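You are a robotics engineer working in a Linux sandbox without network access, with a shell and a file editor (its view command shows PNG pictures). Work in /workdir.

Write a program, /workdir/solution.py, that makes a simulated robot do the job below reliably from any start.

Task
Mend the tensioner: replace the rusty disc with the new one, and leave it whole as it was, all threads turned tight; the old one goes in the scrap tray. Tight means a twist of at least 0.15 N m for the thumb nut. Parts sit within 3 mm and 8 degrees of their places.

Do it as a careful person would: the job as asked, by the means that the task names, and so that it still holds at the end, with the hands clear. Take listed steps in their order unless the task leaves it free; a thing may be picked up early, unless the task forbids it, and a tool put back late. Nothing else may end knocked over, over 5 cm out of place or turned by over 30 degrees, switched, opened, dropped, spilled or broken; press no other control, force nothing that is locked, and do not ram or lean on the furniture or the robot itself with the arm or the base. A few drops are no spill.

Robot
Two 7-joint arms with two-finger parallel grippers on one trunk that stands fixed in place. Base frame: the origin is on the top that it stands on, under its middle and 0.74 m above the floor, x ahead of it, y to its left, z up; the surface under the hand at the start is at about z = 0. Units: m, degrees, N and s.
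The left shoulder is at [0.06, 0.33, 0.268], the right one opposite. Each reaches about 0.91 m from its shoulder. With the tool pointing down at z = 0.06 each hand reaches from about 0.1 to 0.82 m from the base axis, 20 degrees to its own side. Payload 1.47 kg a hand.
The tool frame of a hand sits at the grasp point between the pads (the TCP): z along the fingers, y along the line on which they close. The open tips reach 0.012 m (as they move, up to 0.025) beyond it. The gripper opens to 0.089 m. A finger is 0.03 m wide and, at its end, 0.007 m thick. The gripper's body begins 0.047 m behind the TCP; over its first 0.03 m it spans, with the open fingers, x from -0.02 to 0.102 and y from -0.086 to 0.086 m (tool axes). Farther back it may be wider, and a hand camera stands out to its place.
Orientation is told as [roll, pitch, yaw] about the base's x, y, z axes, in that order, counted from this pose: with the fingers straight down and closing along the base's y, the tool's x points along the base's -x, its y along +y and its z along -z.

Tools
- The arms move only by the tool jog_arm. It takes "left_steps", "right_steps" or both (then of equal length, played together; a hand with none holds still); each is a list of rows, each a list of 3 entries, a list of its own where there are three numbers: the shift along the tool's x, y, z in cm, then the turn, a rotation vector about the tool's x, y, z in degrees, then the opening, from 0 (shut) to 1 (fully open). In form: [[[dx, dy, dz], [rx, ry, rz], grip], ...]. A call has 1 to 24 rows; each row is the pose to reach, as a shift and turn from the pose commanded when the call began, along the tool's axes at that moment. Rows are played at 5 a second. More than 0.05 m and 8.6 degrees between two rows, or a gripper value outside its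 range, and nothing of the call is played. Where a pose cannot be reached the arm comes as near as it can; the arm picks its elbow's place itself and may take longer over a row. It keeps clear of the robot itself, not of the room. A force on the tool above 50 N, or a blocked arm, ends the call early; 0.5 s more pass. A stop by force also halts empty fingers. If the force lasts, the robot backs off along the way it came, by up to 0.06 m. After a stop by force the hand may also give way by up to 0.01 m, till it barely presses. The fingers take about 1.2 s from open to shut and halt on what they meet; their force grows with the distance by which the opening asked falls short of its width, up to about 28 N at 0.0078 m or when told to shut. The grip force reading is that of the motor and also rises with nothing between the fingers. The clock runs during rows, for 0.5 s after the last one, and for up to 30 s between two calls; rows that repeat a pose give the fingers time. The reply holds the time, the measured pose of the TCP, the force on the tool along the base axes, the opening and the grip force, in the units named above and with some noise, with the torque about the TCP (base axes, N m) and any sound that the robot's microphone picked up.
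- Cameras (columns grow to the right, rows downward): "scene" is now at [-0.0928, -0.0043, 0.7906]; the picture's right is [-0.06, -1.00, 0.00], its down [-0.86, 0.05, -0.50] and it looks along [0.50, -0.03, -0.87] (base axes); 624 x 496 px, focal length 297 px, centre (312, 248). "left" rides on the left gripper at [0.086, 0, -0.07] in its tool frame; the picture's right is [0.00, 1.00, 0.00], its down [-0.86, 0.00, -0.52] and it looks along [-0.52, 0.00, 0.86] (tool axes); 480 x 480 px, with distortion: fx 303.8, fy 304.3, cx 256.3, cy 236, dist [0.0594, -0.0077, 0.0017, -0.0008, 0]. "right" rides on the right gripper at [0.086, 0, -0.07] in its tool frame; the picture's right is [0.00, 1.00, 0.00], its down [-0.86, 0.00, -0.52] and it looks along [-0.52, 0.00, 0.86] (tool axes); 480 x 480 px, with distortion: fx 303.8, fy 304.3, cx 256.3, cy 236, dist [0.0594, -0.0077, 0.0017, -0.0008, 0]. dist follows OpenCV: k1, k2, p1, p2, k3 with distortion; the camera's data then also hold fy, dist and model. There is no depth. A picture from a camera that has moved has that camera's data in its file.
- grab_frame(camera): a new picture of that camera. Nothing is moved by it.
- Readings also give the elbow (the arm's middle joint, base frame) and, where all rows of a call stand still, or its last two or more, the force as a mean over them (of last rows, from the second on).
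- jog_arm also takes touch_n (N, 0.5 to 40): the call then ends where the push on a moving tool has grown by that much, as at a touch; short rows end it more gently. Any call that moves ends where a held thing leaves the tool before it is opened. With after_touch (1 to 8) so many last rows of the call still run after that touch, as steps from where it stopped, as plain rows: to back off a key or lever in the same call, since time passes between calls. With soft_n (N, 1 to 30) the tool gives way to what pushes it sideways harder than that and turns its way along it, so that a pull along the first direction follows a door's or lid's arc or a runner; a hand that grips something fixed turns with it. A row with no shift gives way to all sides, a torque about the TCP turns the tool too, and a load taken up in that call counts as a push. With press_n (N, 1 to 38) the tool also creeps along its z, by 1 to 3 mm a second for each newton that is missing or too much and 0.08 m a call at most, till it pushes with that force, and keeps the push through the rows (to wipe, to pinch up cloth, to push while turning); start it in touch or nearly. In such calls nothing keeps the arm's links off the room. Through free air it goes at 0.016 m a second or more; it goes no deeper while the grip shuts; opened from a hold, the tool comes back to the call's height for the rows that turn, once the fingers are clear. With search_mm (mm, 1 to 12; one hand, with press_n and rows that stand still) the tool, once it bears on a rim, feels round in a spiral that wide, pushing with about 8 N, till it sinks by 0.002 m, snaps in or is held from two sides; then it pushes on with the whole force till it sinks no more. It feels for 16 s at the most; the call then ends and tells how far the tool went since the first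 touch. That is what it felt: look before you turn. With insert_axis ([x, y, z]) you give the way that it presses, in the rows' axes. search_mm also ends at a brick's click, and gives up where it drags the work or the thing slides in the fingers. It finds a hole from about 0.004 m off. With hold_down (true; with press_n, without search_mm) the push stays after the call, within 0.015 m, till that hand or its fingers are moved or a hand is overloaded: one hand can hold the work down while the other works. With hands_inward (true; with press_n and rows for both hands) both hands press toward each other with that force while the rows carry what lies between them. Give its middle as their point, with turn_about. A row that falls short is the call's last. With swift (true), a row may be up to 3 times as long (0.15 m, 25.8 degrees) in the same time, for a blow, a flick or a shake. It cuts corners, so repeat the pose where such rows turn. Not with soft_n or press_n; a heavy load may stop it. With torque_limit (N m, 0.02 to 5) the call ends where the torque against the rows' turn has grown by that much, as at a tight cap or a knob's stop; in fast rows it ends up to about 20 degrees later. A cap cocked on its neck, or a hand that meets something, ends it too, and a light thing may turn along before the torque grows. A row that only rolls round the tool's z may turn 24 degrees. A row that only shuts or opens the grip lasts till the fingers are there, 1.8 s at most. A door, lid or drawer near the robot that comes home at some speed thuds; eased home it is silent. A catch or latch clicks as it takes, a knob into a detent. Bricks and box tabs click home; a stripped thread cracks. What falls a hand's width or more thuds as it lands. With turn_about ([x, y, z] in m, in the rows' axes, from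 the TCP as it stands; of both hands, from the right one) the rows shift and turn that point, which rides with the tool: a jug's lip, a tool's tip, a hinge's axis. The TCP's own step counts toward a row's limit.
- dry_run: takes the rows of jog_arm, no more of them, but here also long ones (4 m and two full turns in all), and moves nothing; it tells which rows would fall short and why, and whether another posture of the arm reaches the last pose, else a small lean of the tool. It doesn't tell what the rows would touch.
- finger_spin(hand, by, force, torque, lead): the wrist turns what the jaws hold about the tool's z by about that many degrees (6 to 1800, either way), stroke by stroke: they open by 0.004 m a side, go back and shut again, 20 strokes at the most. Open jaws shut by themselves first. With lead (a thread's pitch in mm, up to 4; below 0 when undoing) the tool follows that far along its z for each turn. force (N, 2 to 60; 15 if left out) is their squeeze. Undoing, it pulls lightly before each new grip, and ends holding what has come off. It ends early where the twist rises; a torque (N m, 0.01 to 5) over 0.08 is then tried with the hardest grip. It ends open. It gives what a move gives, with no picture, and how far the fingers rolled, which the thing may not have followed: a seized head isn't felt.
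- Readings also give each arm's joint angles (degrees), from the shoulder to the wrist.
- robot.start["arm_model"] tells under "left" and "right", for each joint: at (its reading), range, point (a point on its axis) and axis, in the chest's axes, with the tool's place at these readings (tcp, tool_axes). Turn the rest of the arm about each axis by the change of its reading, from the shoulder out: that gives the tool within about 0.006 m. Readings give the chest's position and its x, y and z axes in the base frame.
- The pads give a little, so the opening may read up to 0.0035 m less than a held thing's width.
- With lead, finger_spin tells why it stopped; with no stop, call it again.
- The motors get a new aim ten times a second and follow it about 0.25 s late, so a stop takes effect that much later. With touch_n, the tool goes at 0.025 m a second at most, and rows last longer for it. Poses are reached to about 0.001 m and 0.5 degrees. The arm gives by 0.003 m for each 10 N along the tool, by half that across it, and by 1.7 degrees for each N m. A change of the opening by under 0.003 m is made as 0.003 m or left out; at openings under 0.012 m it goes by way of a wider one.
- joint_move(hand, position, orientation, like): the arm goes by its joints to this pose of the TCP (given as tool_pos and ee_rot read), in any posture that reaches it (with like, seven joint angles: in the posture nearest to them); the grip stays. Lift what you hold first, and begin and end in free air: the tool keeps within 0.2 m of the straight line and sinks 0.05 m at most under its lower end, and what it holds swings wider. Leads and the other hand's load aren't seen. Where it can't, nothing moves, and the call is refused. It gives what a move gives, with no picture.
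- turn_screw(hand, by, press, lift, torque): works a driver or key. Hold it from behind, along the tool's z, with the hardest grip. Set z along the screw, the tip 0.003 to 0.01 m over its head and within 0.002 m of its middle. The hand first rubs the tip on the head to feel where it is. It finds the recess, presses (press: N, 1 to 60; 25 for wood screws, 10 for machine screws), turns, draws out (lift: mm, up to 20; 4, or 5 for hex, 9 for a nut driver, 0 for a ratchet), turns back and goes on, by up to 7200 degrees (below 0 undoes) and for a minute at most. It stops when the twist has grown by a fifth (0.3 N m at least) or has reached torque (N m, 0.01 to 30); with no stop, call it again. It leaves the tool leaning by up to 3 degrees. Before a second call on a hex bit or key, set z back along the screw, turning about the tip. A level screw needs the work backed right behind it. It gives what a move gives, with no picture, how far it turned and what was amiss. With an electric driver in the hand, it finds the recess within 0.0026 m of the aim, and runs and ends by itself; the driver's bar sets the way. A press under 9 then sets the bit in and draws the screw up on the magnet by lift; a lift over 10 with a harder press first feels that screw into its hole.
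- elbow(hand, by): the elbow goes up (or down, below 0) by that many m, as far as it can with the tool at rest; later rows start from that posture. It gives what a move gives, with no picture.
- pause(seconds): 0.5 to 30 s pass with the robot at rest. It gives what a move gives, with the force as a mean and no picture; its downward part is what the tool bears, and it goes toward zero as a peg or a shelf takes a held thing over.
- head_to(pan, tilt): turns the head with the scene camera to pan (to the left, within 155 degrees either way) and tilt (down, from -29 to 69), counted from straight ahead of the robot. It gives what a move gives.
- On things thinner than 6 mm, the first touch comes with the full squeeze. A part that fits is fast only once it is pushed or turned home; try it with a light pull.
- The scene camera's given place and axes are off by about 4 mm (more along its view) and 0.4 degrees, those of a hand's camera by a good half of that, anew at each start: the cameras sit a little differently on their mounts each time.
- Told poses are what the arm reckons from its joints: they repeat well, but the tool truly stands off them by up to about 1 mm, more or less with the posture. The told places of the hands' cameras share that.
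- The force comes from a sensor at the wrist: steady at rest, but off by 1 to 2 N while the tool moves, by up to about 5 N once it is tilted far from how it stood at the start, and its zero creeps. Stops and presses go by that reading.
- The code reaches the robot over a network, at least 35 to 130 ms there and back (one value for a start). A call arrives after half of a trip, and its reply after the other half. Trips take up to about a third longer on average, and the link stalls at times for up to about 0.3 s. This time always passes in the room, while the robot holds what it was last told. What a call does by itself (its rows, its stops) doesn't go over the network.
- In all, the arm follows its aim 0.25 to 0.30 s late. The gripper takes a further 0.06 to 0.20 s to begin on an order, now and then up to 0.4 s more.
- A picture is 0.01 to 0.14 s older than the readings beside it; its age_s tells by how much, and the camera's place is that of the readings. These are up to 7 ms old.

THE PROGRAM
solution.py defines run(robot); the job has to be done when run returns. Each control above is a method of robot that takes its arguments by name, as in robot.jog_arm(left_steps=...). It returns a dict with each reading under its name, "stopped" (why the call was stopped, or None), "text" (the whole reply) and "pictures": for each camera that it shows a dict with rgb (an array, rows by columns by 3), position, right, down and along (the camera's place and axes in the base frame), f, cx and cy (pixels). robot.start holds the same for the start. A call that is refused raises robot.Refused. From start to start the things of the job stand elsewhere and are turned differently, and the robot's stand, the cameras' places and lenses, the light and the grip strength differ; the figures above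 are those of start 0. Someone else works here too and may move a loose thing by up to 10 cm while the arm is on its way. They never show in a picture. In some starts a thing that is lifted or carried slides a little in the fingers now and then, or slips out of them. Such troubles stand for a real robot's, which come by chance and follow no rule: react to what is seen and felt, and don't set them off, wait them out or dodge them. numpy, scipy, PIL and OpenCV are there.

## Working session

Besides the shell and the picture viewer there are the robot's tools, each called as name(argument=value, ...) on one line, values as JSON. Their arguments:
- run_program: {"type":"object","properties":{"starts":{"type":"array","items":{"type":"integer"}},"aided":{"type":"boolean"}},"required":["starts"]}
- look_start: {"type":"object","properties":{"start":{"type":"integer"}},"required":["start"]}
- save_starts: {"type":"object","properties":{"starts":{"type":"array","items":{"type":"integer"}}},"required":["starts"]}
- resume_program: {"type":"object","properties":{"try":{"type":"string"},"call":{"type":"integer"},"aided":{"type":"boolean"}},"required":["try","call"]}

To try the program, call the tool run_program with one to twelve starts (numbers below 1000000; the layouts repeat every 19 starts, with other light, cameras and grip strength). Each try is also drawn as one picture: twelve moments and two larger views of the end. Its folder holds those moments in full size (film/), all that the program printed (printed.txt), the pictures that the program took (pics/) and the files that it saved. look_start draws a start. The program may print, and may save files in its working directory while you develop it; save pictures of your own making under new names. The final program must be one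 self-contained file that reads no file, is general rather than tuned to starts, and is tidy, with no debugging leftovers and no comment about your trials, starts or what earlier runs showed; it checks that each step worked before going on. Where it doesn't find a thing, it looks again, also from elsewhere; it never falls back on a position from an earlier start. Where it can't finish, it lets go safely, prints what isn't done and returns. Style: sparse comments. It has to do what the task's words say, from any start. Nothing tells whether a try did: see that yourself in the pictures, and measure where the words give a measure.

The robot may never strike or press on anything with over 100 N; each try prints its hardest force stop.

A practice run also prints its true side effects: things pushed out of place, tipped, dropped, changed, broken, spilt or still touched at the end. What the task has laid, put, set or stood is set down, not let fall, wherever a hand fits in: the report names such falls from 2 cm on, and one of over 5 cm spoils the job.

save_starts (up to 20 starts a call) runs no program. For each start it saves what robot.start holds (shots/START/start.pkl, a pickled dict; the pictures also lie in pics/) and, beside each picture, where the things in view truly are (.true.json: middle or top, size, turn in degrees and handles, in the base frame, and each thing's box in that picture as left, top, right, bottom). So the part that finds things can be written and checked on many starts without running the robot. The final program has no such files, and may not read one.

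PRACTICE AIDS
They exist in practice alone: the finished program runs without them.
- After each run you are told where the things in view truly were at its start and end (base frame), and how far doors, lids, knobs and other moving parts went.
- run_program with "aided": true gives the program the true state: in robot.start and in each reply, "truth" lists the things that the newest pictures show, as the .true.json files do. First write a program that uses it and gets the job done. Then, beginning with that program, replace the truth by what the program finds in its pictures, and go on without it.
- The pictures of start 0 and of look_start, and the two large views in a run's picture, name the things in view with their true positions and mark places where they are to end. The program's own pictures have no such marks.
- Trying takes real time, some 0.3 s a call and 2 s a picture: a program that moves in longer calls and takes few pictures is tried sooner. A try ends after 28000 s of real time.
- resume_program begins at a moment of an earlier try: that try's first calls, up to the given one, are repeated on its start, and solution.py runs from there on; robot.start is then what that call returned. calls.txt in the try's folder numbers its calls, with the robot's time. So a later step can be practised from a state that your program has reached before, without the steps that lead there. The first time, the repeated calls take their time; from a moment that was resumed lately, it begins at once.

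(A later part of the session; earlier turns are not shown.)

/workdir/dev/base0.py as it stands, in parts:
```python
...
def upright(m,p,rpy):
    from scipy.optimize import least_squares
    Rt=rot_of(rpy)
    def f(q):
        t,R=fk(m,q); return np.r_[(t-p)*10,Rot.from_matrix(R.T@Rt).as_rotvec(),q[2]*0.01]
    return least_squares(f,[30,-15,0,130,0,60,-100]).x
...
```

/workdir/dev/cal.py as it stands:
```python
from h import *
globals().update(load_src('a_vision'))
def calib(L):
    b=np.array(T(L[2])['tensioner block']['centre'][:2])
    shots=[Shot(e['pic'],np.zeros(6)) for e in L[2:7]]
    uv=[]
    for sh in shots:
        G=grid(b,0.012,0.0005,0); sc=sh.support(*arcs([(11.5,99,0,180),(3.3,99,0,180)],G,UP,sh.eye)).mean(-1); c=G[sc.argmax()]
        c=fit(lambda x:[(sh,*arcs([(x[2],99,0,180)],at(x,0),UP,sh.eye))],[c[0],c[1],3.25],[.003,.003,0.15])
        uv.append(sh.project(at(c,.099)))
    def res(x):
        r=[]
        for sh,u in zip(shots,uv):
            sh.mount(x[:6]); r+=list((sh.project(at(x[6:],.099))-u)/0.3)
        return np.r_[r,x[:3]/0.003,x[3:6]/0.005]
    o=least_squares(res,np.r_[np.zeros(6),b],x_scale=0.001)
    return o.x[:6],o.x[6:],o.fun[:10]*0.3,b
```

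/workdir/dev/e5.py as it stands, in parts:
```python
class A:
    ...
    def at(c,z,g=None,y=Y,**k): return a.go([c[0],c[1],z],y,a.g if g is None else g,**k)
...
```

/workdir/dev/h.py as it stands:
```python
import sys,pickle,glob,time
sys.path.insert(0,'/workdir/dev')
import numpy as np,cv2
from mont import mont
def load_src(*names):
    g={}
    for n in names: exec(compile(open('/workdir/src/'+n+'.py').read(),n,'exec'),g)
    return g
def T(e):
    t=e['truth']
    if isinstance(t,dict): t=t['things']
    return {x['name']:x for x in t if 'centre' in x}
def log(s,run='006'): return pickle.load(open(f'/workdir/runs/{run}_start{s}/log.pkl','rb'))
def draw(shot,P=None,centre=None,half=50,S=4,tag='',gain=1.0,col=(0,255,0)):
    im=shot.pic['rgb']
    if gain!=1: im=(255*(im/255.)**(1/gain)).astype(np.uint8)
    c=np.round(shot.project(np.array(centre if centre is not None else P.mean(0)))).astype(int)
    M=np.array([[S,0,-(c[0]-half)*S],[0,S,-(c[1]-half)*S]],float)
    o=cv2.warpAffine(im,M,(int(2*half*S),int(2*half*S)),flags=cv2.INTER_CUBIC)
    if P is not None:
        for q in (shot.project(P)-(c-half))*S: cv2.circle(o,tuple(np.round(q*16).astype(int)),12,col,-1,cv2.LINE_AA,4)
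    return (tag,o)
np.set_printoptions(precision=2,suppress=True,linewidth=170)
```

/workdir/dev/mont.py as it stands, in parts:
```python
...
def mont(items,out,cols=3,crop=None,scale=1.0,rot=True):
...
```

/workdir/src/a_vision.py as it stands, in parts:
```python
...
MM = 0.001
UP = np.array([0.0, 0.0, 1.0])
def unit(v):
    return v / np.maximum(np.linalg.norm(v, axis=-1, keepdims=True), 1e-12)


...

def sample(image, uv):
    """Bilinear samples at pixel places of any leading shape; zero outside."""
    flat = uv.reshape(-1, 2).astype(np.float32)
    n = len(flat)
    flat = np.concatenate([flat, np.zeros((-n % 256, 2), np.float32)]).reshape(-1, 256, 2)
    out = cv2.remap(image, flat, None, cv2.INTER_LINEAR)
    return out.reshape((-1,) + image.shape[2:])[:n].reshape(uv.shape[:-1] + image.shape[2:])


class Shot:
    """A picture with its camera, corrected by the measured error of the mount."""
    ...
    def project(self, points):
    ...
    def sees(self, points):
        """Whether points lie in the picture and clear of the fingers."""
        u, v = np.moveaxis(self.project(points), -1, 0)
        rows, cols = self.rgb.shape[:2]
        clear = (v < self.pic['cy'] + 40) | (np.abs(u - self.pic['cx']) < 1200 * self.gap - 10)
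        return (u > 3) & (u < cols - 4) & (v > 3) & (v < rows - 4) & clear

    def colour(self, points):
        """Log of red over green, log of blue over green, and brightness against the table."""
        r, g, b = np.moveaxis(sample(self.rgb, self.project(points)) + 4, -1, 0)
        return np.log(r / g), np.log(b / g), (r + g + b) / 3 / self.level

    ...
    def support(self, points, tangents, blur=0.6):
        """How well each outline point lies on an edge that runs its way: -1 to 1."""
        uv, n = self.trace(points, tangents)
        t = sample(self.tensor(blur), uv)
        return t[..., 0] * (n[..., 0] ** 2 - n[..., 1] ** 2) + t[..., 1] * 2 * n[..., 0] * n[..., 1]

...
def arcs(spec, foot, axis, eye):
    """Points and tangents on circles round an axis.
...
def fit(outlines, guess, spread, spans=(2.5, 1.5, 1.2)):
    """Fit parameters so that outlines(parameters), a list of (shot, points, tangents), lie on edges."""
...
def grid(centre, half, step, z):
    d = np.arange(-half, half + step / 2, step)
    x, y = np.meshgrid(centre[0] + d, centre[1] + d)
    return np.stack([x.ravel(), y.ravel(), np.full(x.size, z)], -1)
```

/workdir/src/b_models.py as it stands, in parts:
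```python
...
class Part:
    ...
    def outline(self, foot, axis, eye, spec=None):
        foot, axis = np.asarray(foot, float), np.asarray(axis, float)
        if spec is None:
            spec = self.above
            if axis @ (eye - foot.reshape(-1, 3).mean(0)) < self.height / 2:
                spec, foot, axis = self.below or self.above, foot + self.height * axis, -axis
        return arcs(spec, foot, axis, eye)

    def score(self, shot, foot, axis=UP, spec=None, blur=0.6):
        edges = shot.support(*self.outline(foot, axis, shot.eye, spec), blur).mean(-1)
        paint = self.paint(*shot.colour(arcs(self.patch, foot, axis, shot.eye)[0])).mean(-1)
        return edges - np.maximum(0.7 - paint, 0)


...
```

View /workdir/v/a.png

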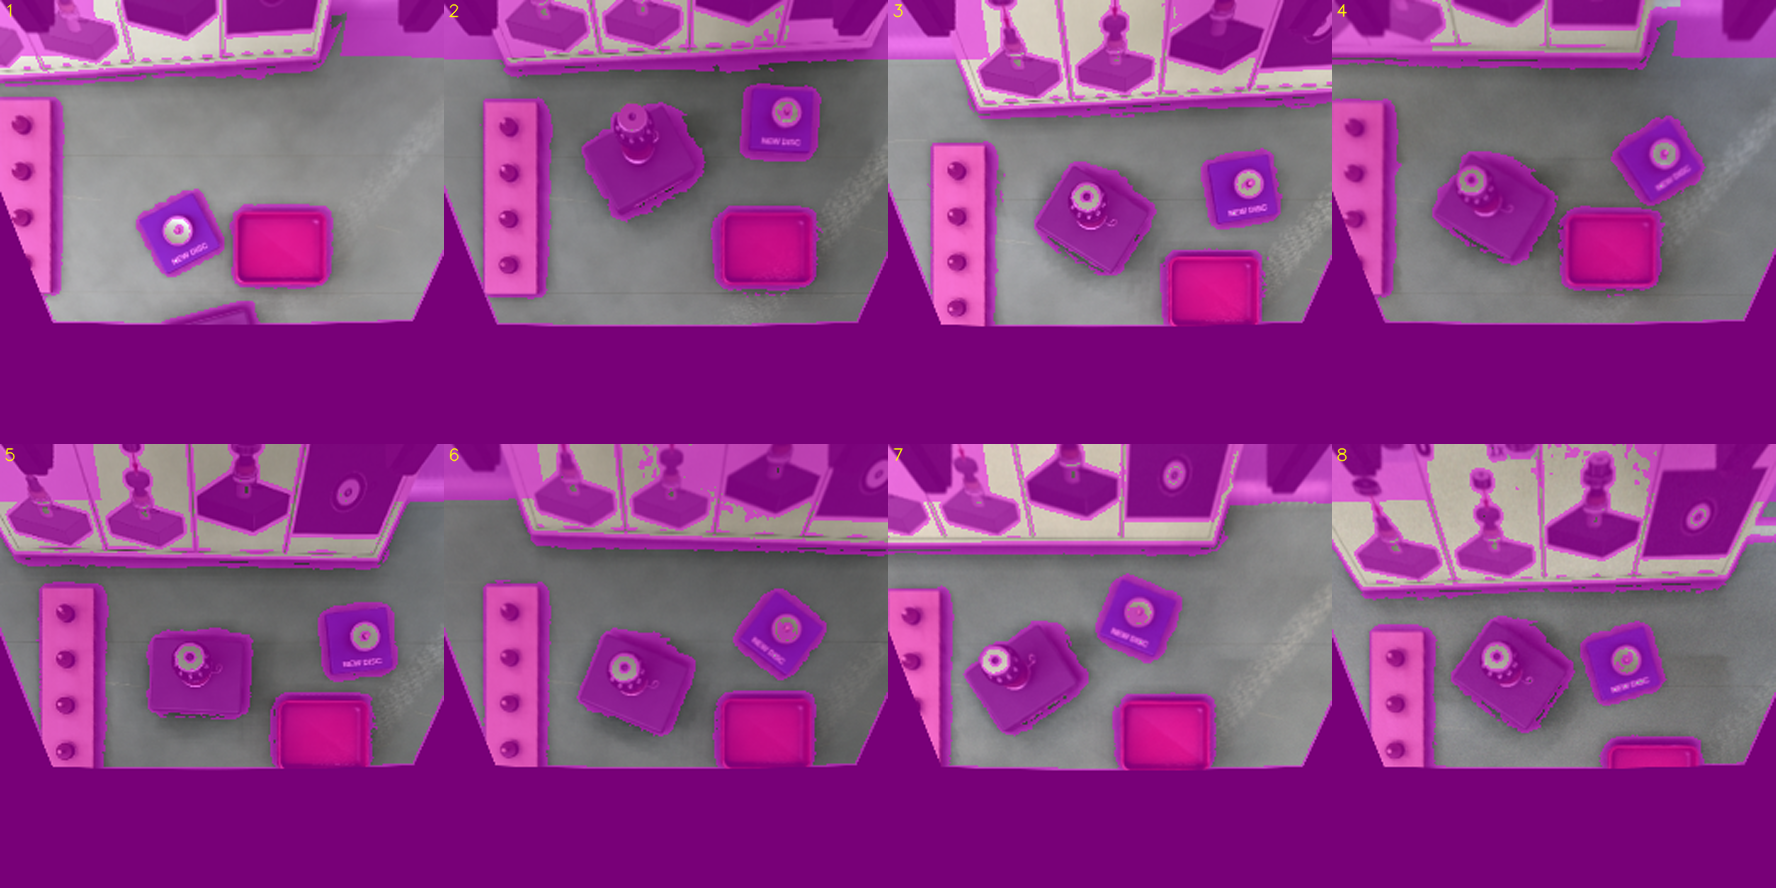

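```bash
cd /workdir; cat > /tmp/c6.py <<'E'
import sys; sys.path.insert(0,'/workdir/dev')
from cal import *
globals().update(load_src('a_vision','b_models'))
import collections
R0=np.diag([-1.,1,-1])
PN={'thumb nut':NUT,'nut':NUT,'number ring':RING,'spring cup':CUP,'rusty disc':OLD,'new disc':NEW}
HELD={NUT:[(11.6,12,0,60),(11.6,12,120,180),(3.25,12,0,180),(12,0.7,0,55)],
RING:[(17.2,8.8,125,180),(17.3,0.4,0,60)],
CUP:[(12.4,0.3,0,65),(10.3,9,0,80),(12.4,8.8,0,120)],
OLD:[(16,5,0,180),(3.3,5,0,180)],NEW:[(16,5,0,180),(3.3,5,0,180)]}
TIP={NUT:.002,RING:.002,CUP:.002,OLD:.0008,NEW:.0008}
def reach(gap): return 0.012+np.sqrt(0.055**2-(0.035465-(0.0888-gap)/2)**2)-0.042039
def in_hand(shot,part,pos,rot,foot):
    spec=HELD[part]
    def pose(x): return pos+rot@x[:3], rot@np.array([np.sin(x[3]),0,-np.cos(x[3])])
    dx,dy,dz=np.meshgrid(np.arange(-4,4.1,0.5),np.arange(-1,1.1,0.5),np.arange(-4,4.1,1))
    c=foot+np.stack([dx,dy,dz],-1).reshape(-1,3)*MM
    sc=part.score(shot,pos+c@rot.T,-rot[:,2],spec)-0.01*np.linalg.norm(c-foot,axis=1)/MM
    x=fit(lambda x:[(shot,*part.outline(*pose(x),shot.eye,spec))],np.r_[c[sc.argmax()],0],[MM,MM/2,MM,0.06])
    return x,part.score(shot,*pose(x),spec),part.outline(*pose(x),shot.eye,spec)[0]
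D=collections.defaultdict(list); it=[]
for s in range(1,9):
    L=log(s); m,P,r,b=calib(L)
    im=L[0]['pic']['rgb'][:260].reshape(-1,3).astype(float)+4; wb=np.median(im/im.mean(1,keepdims=True),0)
    for e in L:
        w=e['tag'].split(' ',1)
        if w[0] not in('held','over','low') or e['read']['left_finger_gap']<0.01: continue
        n={'nut':'thumb nut','tray':'rusty disc'}.get(w[1],w[1]); part=PN[n]
        sh=Shot(e['pic'],m,wb); t=T(e)
        pos=np.array(e['read']['left_tool_pos']); rot=Rot.from_euler('xyz',e['read']['left_ee_rot'],degrees=True).as_matrix()@R0
        f0=np.array([0,0,reach(2*part.radius)+TIP[part]])
        x,sc,pts=in_hand(sh,part,pos,rot,f0)
        if n not in t: continue
        tr=rot.T@(np.array(t[n]['centre'])-[0,0,part.height/2]-pos+at(P-b,0))
        D[n].append([sc,*((x[:3]-tr)*1000),np.degrees(x[3]),t[n]['tilt'],(tr[2]-f0[2])*1000,s])
        if s in (4,8) and w[0]!='low' or s==1 and w[0]=='over': it.append(draw(sh,pts,half=50,S=2.4,tag='%d %s %.2f'%(s,w[0],sc),gain=1.6))
for k,v in sorted(D.items()):
    v=np.array(v); print('%-12s'%(k,),len(v),'score',np.percentile(v[:,0],[0,50]),'d mean',v[:,1:5].mean(0),'sd',v[:,1:5].std(0),'max',np.abs(v[:,1:5]).max(0))
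    for r in v:
        if r[5]>1 or abs(r[6])>1.5: print('      ',r)
mont(it,'/workdir/v/a.png',cols=8)
E
python3 /tmp/c6.py
```

```text
new disc     14 score [0.64 0.8 ] d mean [-1.53 -0.02  1.33  0.96] sd [0.67 0.5  0.53 0.33] max [2.75 1.   2.22 1.62]
       [ 0.74 -0.82 -0.32  0.24  1.21  3.    0.19  1.  ]
       [ 0.79 -0.67 -0.2   0.91  1.62  3.   -0.7   1.  ]
number ring  22 score [0.43 0.84] d mean [ 1.49 -0.03 -1.59  0.76] sd [1.82 0.51 1.23 1.44] max [4.73 1.37 4.2  3.69]
rusty disc   16 score [0.35 0.69] d mean [0.56 0.02 0.18 4.41] sd [0.89 0.51 0.71 0.45] max [2.43 0.89 1.45 5.19]
spring cup   22 score [-0.58  0.72] d mean [-0.9   0.11 -0.97 -3.07] sd [ 1.12  0.78 11.2   1.11] max [ 4.21  2.79 52.2   5.4 ]
       [ -0.58  -4.21   2.79 -52.2   -4.02   0.    50.95   8.  ]
       [ 0.65 -1.52  0.36  0.51  1.08  0.   -6.54  8.  ]
thumb nut    23 score [0.64 0.79] d mean [ 1.44  0.08 -1.49 -1.71] sd [0.68 0.47 0.61 0.51] max [3.38 0.94 2.94 2.82]
       [ 0.79  3.38 -0.08 -2.94 -1.33  0.    3.43  1.  ]
       [ 0.7   0.95  0.69 -0.74 -1.41  0.   -1.78  6.  ]
       [ 0.86  1.94  0.83 -1.62 -2.2   0.    3.02  8.  ]
```

View /workdir/v/a.png

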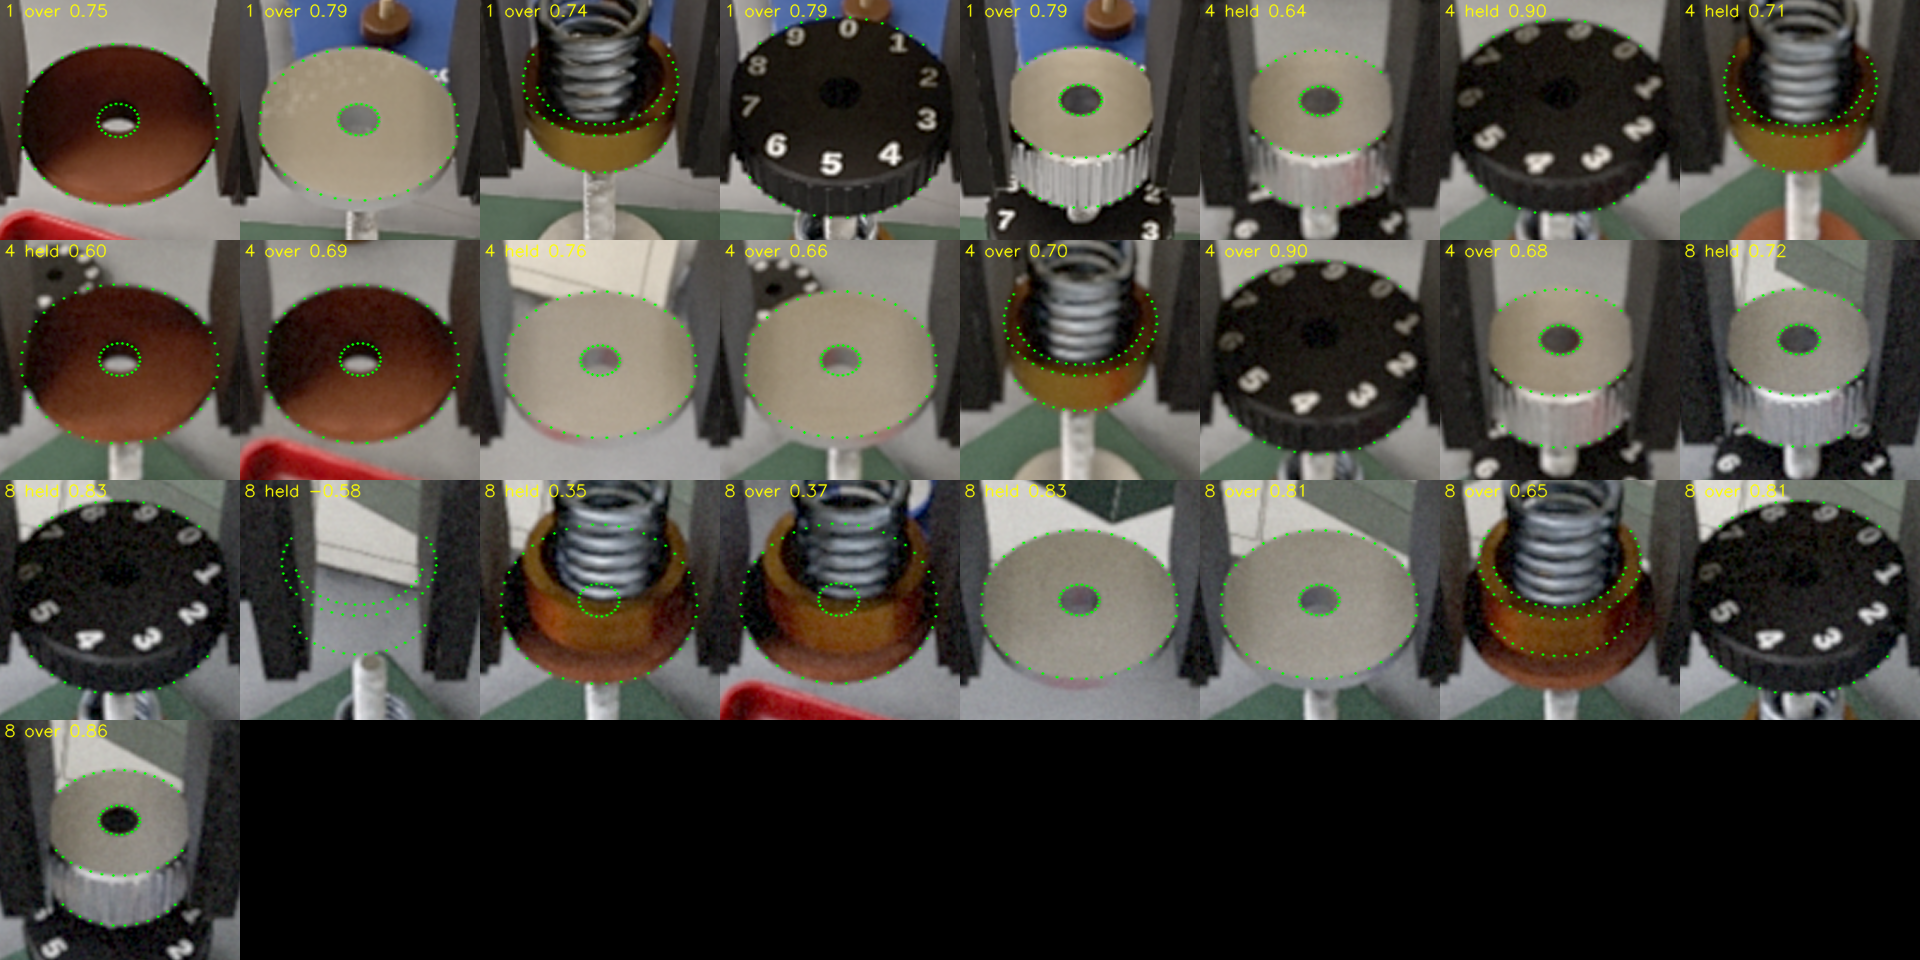

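```bash
cd /workdir; sed -n 8,24p runs/006_start8/printed.txt | cut -c1-200; grep -n "tighten\|pull" runs/006_start{2,3}/printed.txt | cut -c1-170; sed -n 38,44p runs/006_start8/calls.txt | cut -c1-200; tail -5 runs/006_start8/printed.txt | cut -c1-300
```

```text
pull [-0.7, -0.3, 0.1] True 0.0003999999999999976
pull [0.0, -0.3, -0.4] False 0.0038499999999999923
  102 held nut [316  78 135] gap 0.0223 | nut [315  77 114] y-92 t0
  105 low thumb nut [181  81  35] gap 0.0223 | nut [180  81  13] y-92 t0
  110 laid thumb nut [180  80  60] gap 0.0381 | nut [181  81   6] y-92 t0
  113 before number ring [314  77 134] gap 0.0487 | 
  118 held number ring [315  77 132] gap 0.0353 | ring [315  77 110] y-125 t0
  121 low number ring [190  20  33] gap 0.0353 | ring [190  21  12] y-124 t0
  125 laid number ring [190  20  60] gap 0.0493 | ring [190  21   5] y-124 t0
  128 before spring cup [316  77 135] gap 0.0391 | 
  132 held spring cup [315  78 133] gap 0.0223 | 
      >> 132.5 ['stopped in row 1 (left hand): the held thing left the tool; the commanded pose is now the measured one']
  135 low spring cup [ 370 -120   35] gap 0.0 | 
  140 laid spring cup [ 369 -120   60] gap 0.0387 | 
  143 before rusty disc [316  78 135] gap 0.0459 | 
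  147 held rusty disc [316  78 132] gap 0.0316 | cup [315  77 116] y-122 t0; spring [315  76 124] y-122 t0; rusty disc [315  77 109] y-125 t0
  149 over tray [198 -83 132] gap 0.0316 | cup [197 -84 116] y-123 t0; spring [197 -85 124] y-123 t0; rusty disc [197 -83 109] y-125 t0
runs/006_start2/printed.txt:8:pull [-0.4, 0.0, -0.1] True 0.0005000000000000004
runs/006_start2/printed.txt:9:pull [-0.1, -0.2, -0.5] False 0.004049999999999998
runs/006_start2/printed.txt:43:tighten [0.3941, 0.058, 0.1193] [0.4, -0.4, -2.2] [0.03, 0.01, 0.0] [0.0, -0.1, -9.6]
runs/006_start2/printed.txt:45:tighten [0.3949, 0.0582, 0.1199] [0.1, 0.0, -0.1] [0.02, -0.01, 0.01] [-0.1, -0.1, -9.9]
runs/006_start2/printed.txt:46:tighten [0.3949, 0.0581, 0.1188] [0.1, -0.2, -0.1] [0.04, -0.03, 0.02] [0.0, 0.0, -9.9]
runs/006_start2/printed.txt:47:tighten [0.3951, 0.0578, 0.1182] [2.6, -0.3, -0.2] [0.04, -0.01, 0.04] [0.1, -0.1, -10.1]
runs/006_start2/printed.txt:48:tighten [0.3949, 0.058, 0.1173] [2.4, -0.4, -0.1] [0.05, -0.03, 0.03] [0.0, 0.0, -10.1]
runs/006_start2/printed.txt:49:tighten [0.3951, 0.0579, 0.1164] [3.1, -0.8, -0.3] [0.09, 0.0, 0.03] [-0.1, -0.2, -10.2]
runs/006_start2/printed.txt:50:tighten [0.3952, 0.0582, 0.1162] [2.4, -0.2, -0.2] [0.13, -0.06, -0.01] [0.0, 0.0, -10.1]
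runs/006_start2/printed.txt:51:tighten [0.395, 0.058, 0.1149] [-0.3, 0.1, -0.2] [0.0, -0.05, 0.01] [-0.1, 0.0, -10.1]
runs/006_start2/printed.txt:52:tighten [0.3949, 0.058, 0.114] [-0.3, 0.1, -0.2] [0.0, -0.05, -0.01] [-0.1, 0.0, -9.8]
runs/006_start2/printed.txt:54:tighten [0.3948, 0.058, 0.1141] [-0.2, 0.3, 0.2] [0.02, -0.08, -0.3] [0.0, 0.1, -167.5]
runs/006_start3/printed.txt:8:pull [-0.2, 0.2, -0.4] True 0.0007999999999999952
runs/006_start3/printed.txt:9:pull [-0.1, 0.2, -0.7] False 0.0037499999999999895
runs/006_start3/printed.txt:44:tighten [0.3275, 0.053, 0.1197] [0.5, -0.1, -3.2] [-0.04, -0.05, 0.01] [0.0, 0.0, -10.0]
runs/006_start3/printed.txt:46:tighten [0.3276, 0.053, 0.1193] [-0.1, 0.2, -0.2] [-0.02, -0.03, 0.02] [0.0, 0.1, -10.3]
runs/006_start3/printed.txt:47:tighten [0.3276, 0.0527, 0.1184] [-0.2, 0.0, -0.2] [0.02, -0.03, -0.01] [0.1, 0.2, -10.0]
runs/006_start3/printed.txt:48:tighten [0.3272, 0.0529, 0.1175] [-2.8, -1.0, 0.4] [0.01, -0.04, 0.02] [-0.1, 0.0, -10.5]
runs/006_start3/printed.txt:49:tighten [0.3278, 0.0527, 0.1175] [-0.1, 0.1, -0.5] [-0.01, -0.02, -0.03] [0.0, 0.0, -10.2]
runs/006_start3/printed.txt:50:tighten [0.3275, 0.0528, 0.1165] [-0.3, -0.3, -0.2] [-0.01, -0.06, 0.02] [0.1, 0.0, -10.2]
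runs/006_start3/printed.txt:51:tighten [0.3279, 0.0529, 0.1151] [0.1, 0.0, -0.4] [0.02, -0.03, -0.03] [0.0, 0.2, -10.2]
runs/006_start3/printed.txt:52:tighten [0.3278, 0.0529, 0.1147] [-0.1, 0.0, -0.2] [0.01, -0.03, 0.01] [-0.1, 0.1, -10.4]
runs/006_start3/printed.txt:54:tighten [0.3281, 0.0528, 0.1142] [-0.7, -0.1, -0.2] [0.01, -0.05, -0.3] [0.0, 0.0, -145.0]
38 69.4 s jog_arm
39 70.4 s jog_arm
40 73.5 s jog_arm
41 74.8 s jog_arm
42 77.8 s jog_arm
43 78.8 s jog_arm
44 81.9 s jog_arm
tighten [0.3149, 0.0766, 0.1247] [0.2, 0.0, -0.1] [0.02, 0.02, 0.01] [-0.1, 0.1, -9.9]
  232 first turn [315  77 125] gap 0.0245 | 
      >> 242.6 ['stopped in row 12 (left hand): the torque grew by the amount asked; the commanded pose is now the measured one']
tighten [0.3149, 0.0765, 0.1242] [-0.1, 0.4, 0.1] [-0.01, -0.02, -0.08] [0.1, -0.1, 6.4]
  245 end [315  77 136] gap 0.0397 | 
```

```bash
cd /workdir; df -h . | tail -1; du -sh runs; ls runs/006_start8/pics | head -12; ls runs/006_start8/pics | wc -l; cat runs/006_start8/pics/$(ls runs/006_start8/pics | grep json | sed -n 8p) | cut -c1-600; python3 - <<'E'
import pickle
L=pickle.load(open('/workdir/runs/006_start8/log.pkl','rb'))
print(L[5]['read']['text'])
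print(L[5]['read'].keys())
r=pickle.load(open('/workdir/shots/3/start.pkl','rb')); print(r.keys())
for s in (0,3,7,12):
    r=pickle.load(open(f'/workdir/shots/{s}/start.pkl','rb')); print(r['arm_model']['left']['point'][0],r['chest position'])
E
```

```text
/dev/vda        252G  1.9G   80G   3% /
455M	runs
000_left.json
000_left.png
000_right.json
000_right.png
000_scene.json
000_scene.png
003_left.json
003_left.png
004_scene.json
004_scene.png
006_left.json
006_left.png
88
{"position": [0.2922, 0.0023, 0.231], "right": [-0.8665, 0.4991, 0.0002], "down": [0.4268, 0.7408, 0.5186], "along": [0.2588, 0.4495, -0.855], "f": 303.8, "cx": 256.3, "cy": 236.0, "fy": 304.3, "dist": [0.0594, -0.0077, 0.0017, -0.0008, 0], "model": "radial", "age_s": 0.016}
clock: 13.8
left_tool_pos: [0.315, 0.077, 0.1256]
left_ee_rot: [-0.2, -0.1, 119.9]
left_force: [-0.1, -0.3, 0.1]
left_torque: [0.04, -0.01, 0.01]
left_finger_gap: 0.0887
left_gripper_force: 0.1
left_joint angles: [32.1, -12.3, 12.9, 148.2, 3.6, 43.9, -18.0]
left_elbow: [0.043, 0.3271, 0.565]
right_tool_pos: [0.3635, -0.33, 0.4254]
right_ee_rot: [0.0, 0.0, -39.9]
right_force: [0.0, 0.0, -0.1]
right_torque: [-0.01, 0.01, 0.0]
right_finger_gap: 0.0887
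right_gripper_force: 0.1
right_joint angles: [-1.1, -30.0, 0.7, 112.0, 0.4, 98.0, -140.6]
right_elbow: [-0.0408, -0.327, 0.5479]
left joints allow a turn about the tool's z of: [160.0, -200.0]
chest position: [0.0, 0.0, 0.268]
chest axes: [[1.0, 0.0, 0.0], [0.0, 1.0, 0.0], [0.0, 0.0, 1.0]]
head pan, tilt: [-5.9, 68.8]
dict_keys(['stopped', 'text', 'clock', 'left_tool_pos', 'left_ee_rot', 'left_force', 'left_torque', 'left_finger_gap', 'left_gripper_force', 'left_joint angles', 'left_elbow', 'right_tool_pos', 'right_ee_rot', 'right_force', 'right_torque', 'right_finger_gap', 'right_gripper_force', 'right_joint angles', 'right_elbow', "left joints allow a turn about the tool's z of", 'chest position', 'chest axes', 'head pan, tilt', 'truth'])
dict_keys(['stopped', 'text', 'clock', 'left_tool_pos', 'left_ee_rot', 'left_force', 'left_torque', 'left_finger_gap', 'left_gripper_force', 'left_joint angles', 'left_elbow', 'right_tool_pos', 'right_ee_rot', 'right_force', 'right_torque', 'right_finger_gap', 'right_gripper_force', 'right_joint angles', 'right_elbow', 'chest position', 'chest axes', 'head pan, tilt', 'pictures', 'arm_model'])
[0.06, 0.33, 0.0] [0.0001, -0.0001, 0.268]
[0.06, 0.33, 0.0] [-0.0001, 0.0, 0.268]
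[0.06, 0.33, 0.0] [-0.0001, 0.0, 0.268]
[0.06, 0.33, 0.0] [-0.0, 0.0001, 0.2682]
```

```bash
cd /workdir; cat > src/b_models.py <<'E'
def green(r, b, light):
    return (r < -0.11) & (r > -0.7) & (b < -0.06) & (light < 1.3)


def blue(r, b, light):
    return (b > 0.35) & (r < -0.1)


def red(r, b, light):
    return (r > 0.55) & (b > -0.3)


def rust(r, b, light):
    return (r > 0.3) & (b < -0.2)


def brass(r, b, light):
    return (r - b > 0.65) & (r > -0.05)


def black(r, b, light):
    return (light < 0.42) & (np.abs(r) < 0.5) & (np.abs(r - b) < 0.65) & ~green(r, b, light)


def steel(r, b, light):
    return (np.abs(r) < 0.2) & (b < 0.2) & (b > -0.4) & (light > 0.35)


class Part:
    """A round part, in mm: seat is its foot's height on the post, tips the fingertips' over its foot.

    patch is where its colour shows; above, below and held are its outlines, as in arcs().
    """

    def __init__(self, name, radius, height, seat, tips, paint, patch, above, below=None, held=None):
        self.name, self.paint, self.patch = name, paint, patch
        self.radius, self.height, self.seat, self.tips = radius * MM, height * MM, seat * MM, tips * MM
        self.above, self.below, self.held = above, below or above, held or above

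    def facing(self, foot, axis, eye):
        """The outline that an eye sees, with the foot and axis that it is drawn from."""
        if axis @ (eye - foot.reshape(-1, 3).mean(0)) < self.height / 2:
            return self.below, foot + self.height * axis, -axis
        return self.above, foot, axis

    def outline(self, shot, foot, axis=UP, spec=None):
        usual, foot, axis = self.facing(foot, axis, shot.eye)
        return arcs(spec or usual, foot, axis, shot.eye)

    def score(self, shot, foot, axis=UP, spec=None, blur=0.6):
        edges = shot.support(*self.outline(shot, foot, axis, spec), blur).mean(-1)
        paint = self.paint(*shot.colour(self.outline(shot, foot, axis, self.patch)[0])).mean(-1)
        return edges - np.maximum(0.7 - paint, 0)

    def locate(self, shot, near, half, axis=UP, spec=None):
        """Its foot, at near's height and within half of it, and how well it matches there."""
        foot = np.array(near, float)
        for half, step, blur in ((half, 1.2 * MM, 1.2), (1.5 * MM, 0.3 * MM, 0.6)):
            feet = grid(foot, half, step, foot[2])
            foot = feet[np.argmax(self.score(shot, feet, axis, spec, blur))]
        xy = fit(lambda x: [(shot, *self.outline(shot, at(x, foot[2]), axis, spec))], foot[:2], [MM, MM], (1.5, 1.2))
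        return at(xy, foot[2]), float(self.score(shot, foot, axis, spec))


DISC_FACE = [(10, 5, 0, 150)]
DISC_BELOW = [(16, 3, 85, 180), (16, 0, 0, 85), (3.3, 5, 0, 180)]
LOWER = Part('lower disc', 16, 5, 45, 0, steel, [(10, 4, 0, 150)], [(16, 3, 85, 165), (16, 0.4, 0, 85)])
OLD = Part('rusty disc', 16, 5, 50, 0, rust, DISC_FACE,
           [(16, 5, 70, 180), (16, 2.3, 0, 70), (3.3, 5, 0, 180)], DISC_BELOW)
NEW = Part('new disc', 16, 5, 50, -4, steel, DISC_FACE, [(16, 5, 0, 180), (3.3, 5, 0, 180)], DISC_BELOW)
CUP = Part('spring cup', 12.5, 9, 55, 1.3, brass, [(12.5, 4.5, 0, 70)],
           above=[(12.4, 0.3, 0, 85), (12.4, 8.8, 80, 125), (10.3, 9, 0, 90)],
           below=[(12.4, 9, 0, 180), (3.3, 9, 0, 180), (12.4, 0.3, 0, 85)],
           held=[(12.4, 0.3, 0, 65), (10.3, 9, 0, 80), (12.4, 8.8, 0, 120)])
SPRING = Part('spring', 8.5, 20, 58, 7, steel, [(8.5, 12, 0, 60), (8.5, 16, 0, 60)],
              [(8.2, 19, 90, 180), (8.4, 17, 0, 60), (8.4, 13, 0, 60)])
RING = Part('number ring', 17.5, 9, 78, 1.2, black, [(17.5, 4.5, 0, 70)],
            above=[(17.2, 8.8, 85, 180), (17.3, 0.4, 0, 85)],
            held=[(17.2, 8.8, 125, 180), (17.3, 0.4, 0, 60)])
NUT = Part('thumb nut', 12, 12, 87, 2.2, steel, [(7.5, 12, 0, 180)],
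           above=[(11.6, 12, 0, 180), (3.25, 12, 0, 180), (12, 0.7, 0, 80)],
           held=[(11.6, 12, 0, 60), (11.6, 12, 120, 180), (3.25, 12, 0, 180), (12, 0.7, 0, 55)])
MENDED = [NEW, CUP, SPRING, RING, NUT]
POST_TOP = 96 * MM
PITCH = 1 * MM


def find_post(shot, near, half):
    """The post's place from the fixed lower disc's near edge, which stands out against the block."""
    xy, edge = np.array(near[:2], float), [(16, 45.3, 0, 80)]
    for half, step in ((half, MM), (1.2 * MM, 0.3 * MM)):
        feet = grid(xy, half, step, 0)
        outer, inner = (green(*shot.colour(arcs([(r, 45.3, 0, 80)], feet, UP, shot.eye)[0])).mean(-1)
                        for r in (17.5, 15.0))
        score = (shot.support(*arcs(edge, feet, UP, shot.eye)).mean(-1) + outer - inner) / 2
        xy = feet[np.argmax(score), :2]
    return fit(lambda x: [(shot, *arcs(edge, at(x, 0), UP, shot.eye))], xy, [MM, MM], (1.2, 1.0)), score.max()


def bare_table(shot, points):
    smooth = np.log(cv2.GaussianBlur(shot.rgb, (0, 0), 1.3) + 10)
    slope = np.sqrt(sum(cv2.Sobel(smooth, cv2.CV_32F, *d, scale=1 / 8) ** 2 for d in ((1, 0), (0, 1))).mean(2))
    uv = shot.project(points)
    r, g, b = np.moveaxis(sample(smooth, uv), -1, 0)
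    light = np.exp(g) / (shot.level + 6)
    return (sample(slope, uv) < 0.035) & (np.abs(r - g) < 0.1) & (np.abs(b - g) < 0.1) & (light > 0.5)


class Slab:
    """A coloured box on the table; sizes in mm."""

    def __init__(self, name, length, width, height, paint):
        self.name, self.paint = name, paint
        self.half, self.height = np.array([length, width]) * MM / 2, height * MM
        self.xy, self.yaw = None, 0.0

    def outside(self, points):
        """Distance from its edge, negative within."""
        local = (np.asarray(points)[..., :2] - self.xy) @ turned(self.yaw)[:2, :2]
        return (np.abs(local) - self.half).max(-1)

    def candidates(self, shot, near, half, count=1):
        """The best matches of its top face as (score, xy, yaw)."""
        step, reach = 2 * MM, 40
        points = grid(near, half + reach * step, step, self.height * 0.8)
        n = int(round(np.sqrt(len(points))))
        mask = (self.paint(*shot.colour(points)) & shot.sees(points)).reshape(n, n).astype(np.float32)
        offsets = grid((0, 0), reach * step, step, 0)
        best, yaws = np.zeros((n, n), np.float32), np.zeros((n, n))
        for yaw in range(0, 180, 4):
            out = (np.abs(offsets @ turned(yaw))[:, :2] - self.half).max(1).reshape(2 * reach + 1, -1)
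            inside, border = (out < 0) & (out > -0.012), (out > 0.002) & (out < 0.014)
            score = cv2.filter2D(mask, -1, inside / inside.sum() - border / border.sum())
            yaws[score > best] = yaw
            best = np.maximum(best, score)
        found, best = [], best.ravel()
        for _ in range(count):
            i = np.argmax(best)
            found.append((float(best[i]), points[i, :2], yaws.flat[i]))
            best[np.linalg.norm(points - points[i], axis=1) < 0.05] = 0
        return found

    def place(self, xy, yaw):
        self.xy, self.yaw = np.array(xy[:2], float), self.yaw + (yaw - self.yaw + 90) % 180 - 90
E
python3 - <<'E'
s=open('/workdir/src/a_vision.py').read()
s=s.replace('''def sample(image''','''def turned(yaw):
    return Rot.from_euler('z', yaw, degrees=True).as_matrix()


def sample(image''',1)
open('/workdir/src/a_vision.py','w').write(s)
E
cat > src/c_arm.py <<'E'
OPEN = 0.0888
DOWN = np.diag([-1.0, 1.0, -1.0])


class Trouble(Exception):
    """A step failed in a way that another go may mend."""


class Dropped(Trouble):
    pass


class GiveUp(Exception):
    pass


def attitude(yaw, lean=0.0):
    """Tool axes; a positive lean tips the hand's body away from its camera side."""
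    return turned(yaw) @ Rot.from_euler('y', lean, degrees=True).as_matrix() @ DOWN


def reach(gap):
    """How far the fingertips stand beyond the TCP; they swing on links."""
    return np.sqrt(0.055 ** 2 - (gap / 2 - 0.0089) ** 2) - 0.030


def hand_points(gap):
    """Points on the hand's lower surfaces, in the tool frame."""
    tip = reach(gap)
    profile = [(gap / 2, tip), (gap / 2 + 0.007, tip), (gap / 2 + 0.013, tip - 0.012), (gap / 2 + 0.02, tip - 0.028),
               (gap / 2 + 0.03, tip - 0.04), (gap / 2 + 0.04, -0.035), (0.075, -0.047)]
    points = [(x, s * y, z) for y, z in profile for s in (-1, 1) for x in np.linspace(-0.015, 0.015, 5)]
    points += [(x, y, -0.047) for x in np.linspace(-0.02, 0.102, 12) for y in np.linspace(-0.045, 0.045, 9)]
    points += [(0.055 * np.cos(a), 0.055 * np.sin(a), z) for a in np.radians(range(0, 360, 15))
               for z in (-0.085, -0.13, -0.18)]
    return np.array(points)


class Arm:
    """One arm; pos, rot and gap are what it was last told."""

    def __init__(self, robot, side):
        self.robot, self.side, self.reply = robot, side, robot.start
        self.model = robot.start['arm_model'][side]
        self.chest = np.array(robot.start['chest position'])
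        self.pos, self.rot = self.measured()
        self.gap, self.width = OPEN, None

    def read(self, name):
        return np.array(self.reply[f'{self.side}_{name}'])

    def measured(self):
        return self.read('tool_pos'), Rot.from_euler('xyz', self.read('ee_rot'), degrees=True).as_matrix() @ DOWN

    def bearing(self, xy):
        """Direction from the shoulder; the wrist turns from about 5 to 355 degrees beyond it."""
        d = np.asarray(xy)[:2] - (self.chest + self.model['point'][0])[:2]
        return np.degrees(np.arctan2(d[1], d[0]))

    @property
    def yaw(self):
        low = self.bearing(self.pos)
        return (np.degrees(np.arctan2(-self.rot[0, 1], self.rot[1, 1])) - low) % 360 + low

    @property
    def lean(self):
        return np.degrees(np.arctan2(self.rot[2, 0], -self.rot[2, 2]))

    def forward(self, joints):
        rot, shift = np.eye(3), np.zeros(3)
        for point, axis, zero, angle in zip(self.model['point'], self.model['axis'], self.model['at'], joints):
            turn = Rot.from_rotvec(unit(np.array(axis)) * np.radians(angle - zero)).as_matrix()
            rot, shift = rot @ turn, rot @ (point - turn @ point) + shift
        return rot @ self.model['tcp'] + shift + self.chest, rot @ np.array(self.model['tool_axes']).T

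    def joints_for(self, pos, rot):
        """Joint angles with the elbow upright."""
        def misfit(joints):
            p, r = self.forward(joints)
            return np.r_[(p - pos) * 10, Rot.from_matrix(r.T @ rot).as_rotvec(), joints[2] * 0.01]

        limits = np.array(self.model['range']).T + [[2], [-2]]
        return least_squares(misfit, [-self.bearing(pos), -15, 0, 130, 0, 60, -100], bounds=limits).x

    def swing(self, joints):
        pos, rot = self.forward(joints)
        angles = Rot.from_matrix(rot @ DOWN).as_euler('xyz', degrees=True)
        self.reply = self.robot.joint_move(hand=self.side, position=pos.tolist(), orientation=angles.tolist(),
                                           like=[float(q) for q in joints])
        self.pos, self.rot = self.measured() if self.reply['stopped'] else (pos, rot)
        return self.reply['stopped']

    def send(self, rows, pos, rot, **options):
        """Play rows that end at pos and rot; returns why they stopped short, if they did."""
        self.reply = self.robot.jog_arm(**{f'{self.side}_steps': rows}, **options)
        stopped = self.reply['stopped']
        self.pos, self.rot = self.measured() if stopped or 'press_n' in options else (pos, rot)
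        if self.width and self.read('finger_gap') < self.width - 4 * MM:
            raise Dropped('it slipped from the fingers')
        return stopped

    def play(self, way, **options):
        for i in range(0, len(way), 20):
            rows = [[(self.rot.T @ (p - self.pos) * 100).tolist(),
                     Rot.from_matrix(self.rot.T @ r).as_rotvec(degrees=True).tolist(), self.gap / OPEN]
                    for p, r in way[i:i + 20]]
            stopped = self.send(rows, *way[i:i + 20][-1], **options)
            if stopped:
                return stopped
        return None

    def line(self, pos, yaw=None, lean=None, step=0.03, point=np.zeros(3)):
        """Poses that take a point of the tool frame straight to pos."""
        start = np.r_[self.pos + self.rot @ point, self.yaw, self.lean]
        change = np.r_[pos, start[3] if yaw is None else yaw, start[4] if lean is None else lean] - start
        n = int(max(np.linalg.norm(change[:3]) / step, np.linalg.norm(change[3:]) / 7)) + 1
        states = [start + change * (i + 1) / n for i in range(n)]
        return [(s[:3] - attitude(*s[3:]) @ point, attitude(*s[3:])) for s in states]

    def move(self, *target, **how):
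        self.follow(self.line(*target, **how))

    def follow(self, way):
        stopped = self.play(way + way[-1:])
        if stopped:
            raise Trouble(stopped)
        if np.linalg.norm(self.measured()[0] - self.pos) > 5 * MM:
            self.pos, self.rot = self.measured()
            raise Trouble('the arm fell short')

    def feel(self, pos, force=2.0, step=3 * MM, point=np.zeros(3)):
        """Go to pos slowly; returns whether something was touched on the way."""
        return bool(self.play(self.line(pos, step=step, point=point), touch_n=force))

    def roll(self, angle, advance=0.0, rate=24, **options):
        """Turn about the tool's z, clockwise seen from behind, and follow along it."""
        n = int(np.ceil(abs(angle) / rate))
        rows = [[[0, 0, advance * 100 * (i + 1) / n], [0, 0, angle * (i + 1) / n], self.gap / OPEN] for i in range(n)]
        return self.send(rows, self.pos + self.rot[:, 2] * advance, self.rot @ turned(angle), **options)

    def turn_to(self, yaw):
        if abs(yaw - self.yaw) > 0.5 and self.roll(self.yaw - yaw):
            raise Trouble(self.reply['stopped'])

    def press(self, force, **options):
        return self.send([[[0, 0, 0], [0, 0, 0], self.gap / OPEN]] * 4, self.pos, self.rot, press_n=force, **options)

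    def fingers(self, gap):
        self.width, self.gap = None, min(gap, OPEN)
        self.play([(self.pos, self.rot)])

    def grip(self, part):
        self.fingers(0)
        if abs(self.read('finger_gap') - 2 * part.radius + 0.5 * MM) > 2.5 * MM:
            raise Trouble(f'the fingers did not close on the {part.name}')
        self.width = float(self.read('finger_gap'))
E
python3 - <<'E'
import numpy as np
for g in (0,.024,.032,.0888): print(0.012+np.sqrt(0.055**2-(0.035465-(0.0888-g)/2)**2)-0.042039, np.sqrt(0.055 ** 2 - (g / 2 - 0.0089) ** 2) - 0.030)
from scipy.spatial.transform import Rotation as Rot
R=Rot.from_euler('y',30,degrees=True).as_matrix()@np.diag([-1,1,-1.]); print(R.round(2), np.degrees(np.arctan2(R[2,0],-R[2,2])))
E
```

```text
0.024230381560876472 0.024275132427291228
0.024875531546759096 0.024912566867703427
0.02450534686564685 0.024539801979838544
0.011999479694203972 0.012008927622589934
[[-0.87  0.   -0.5 ]
 [ 0.    1.    0.  ]
 [ 0.5   0.   -0.87]] 29.999999999999996
```

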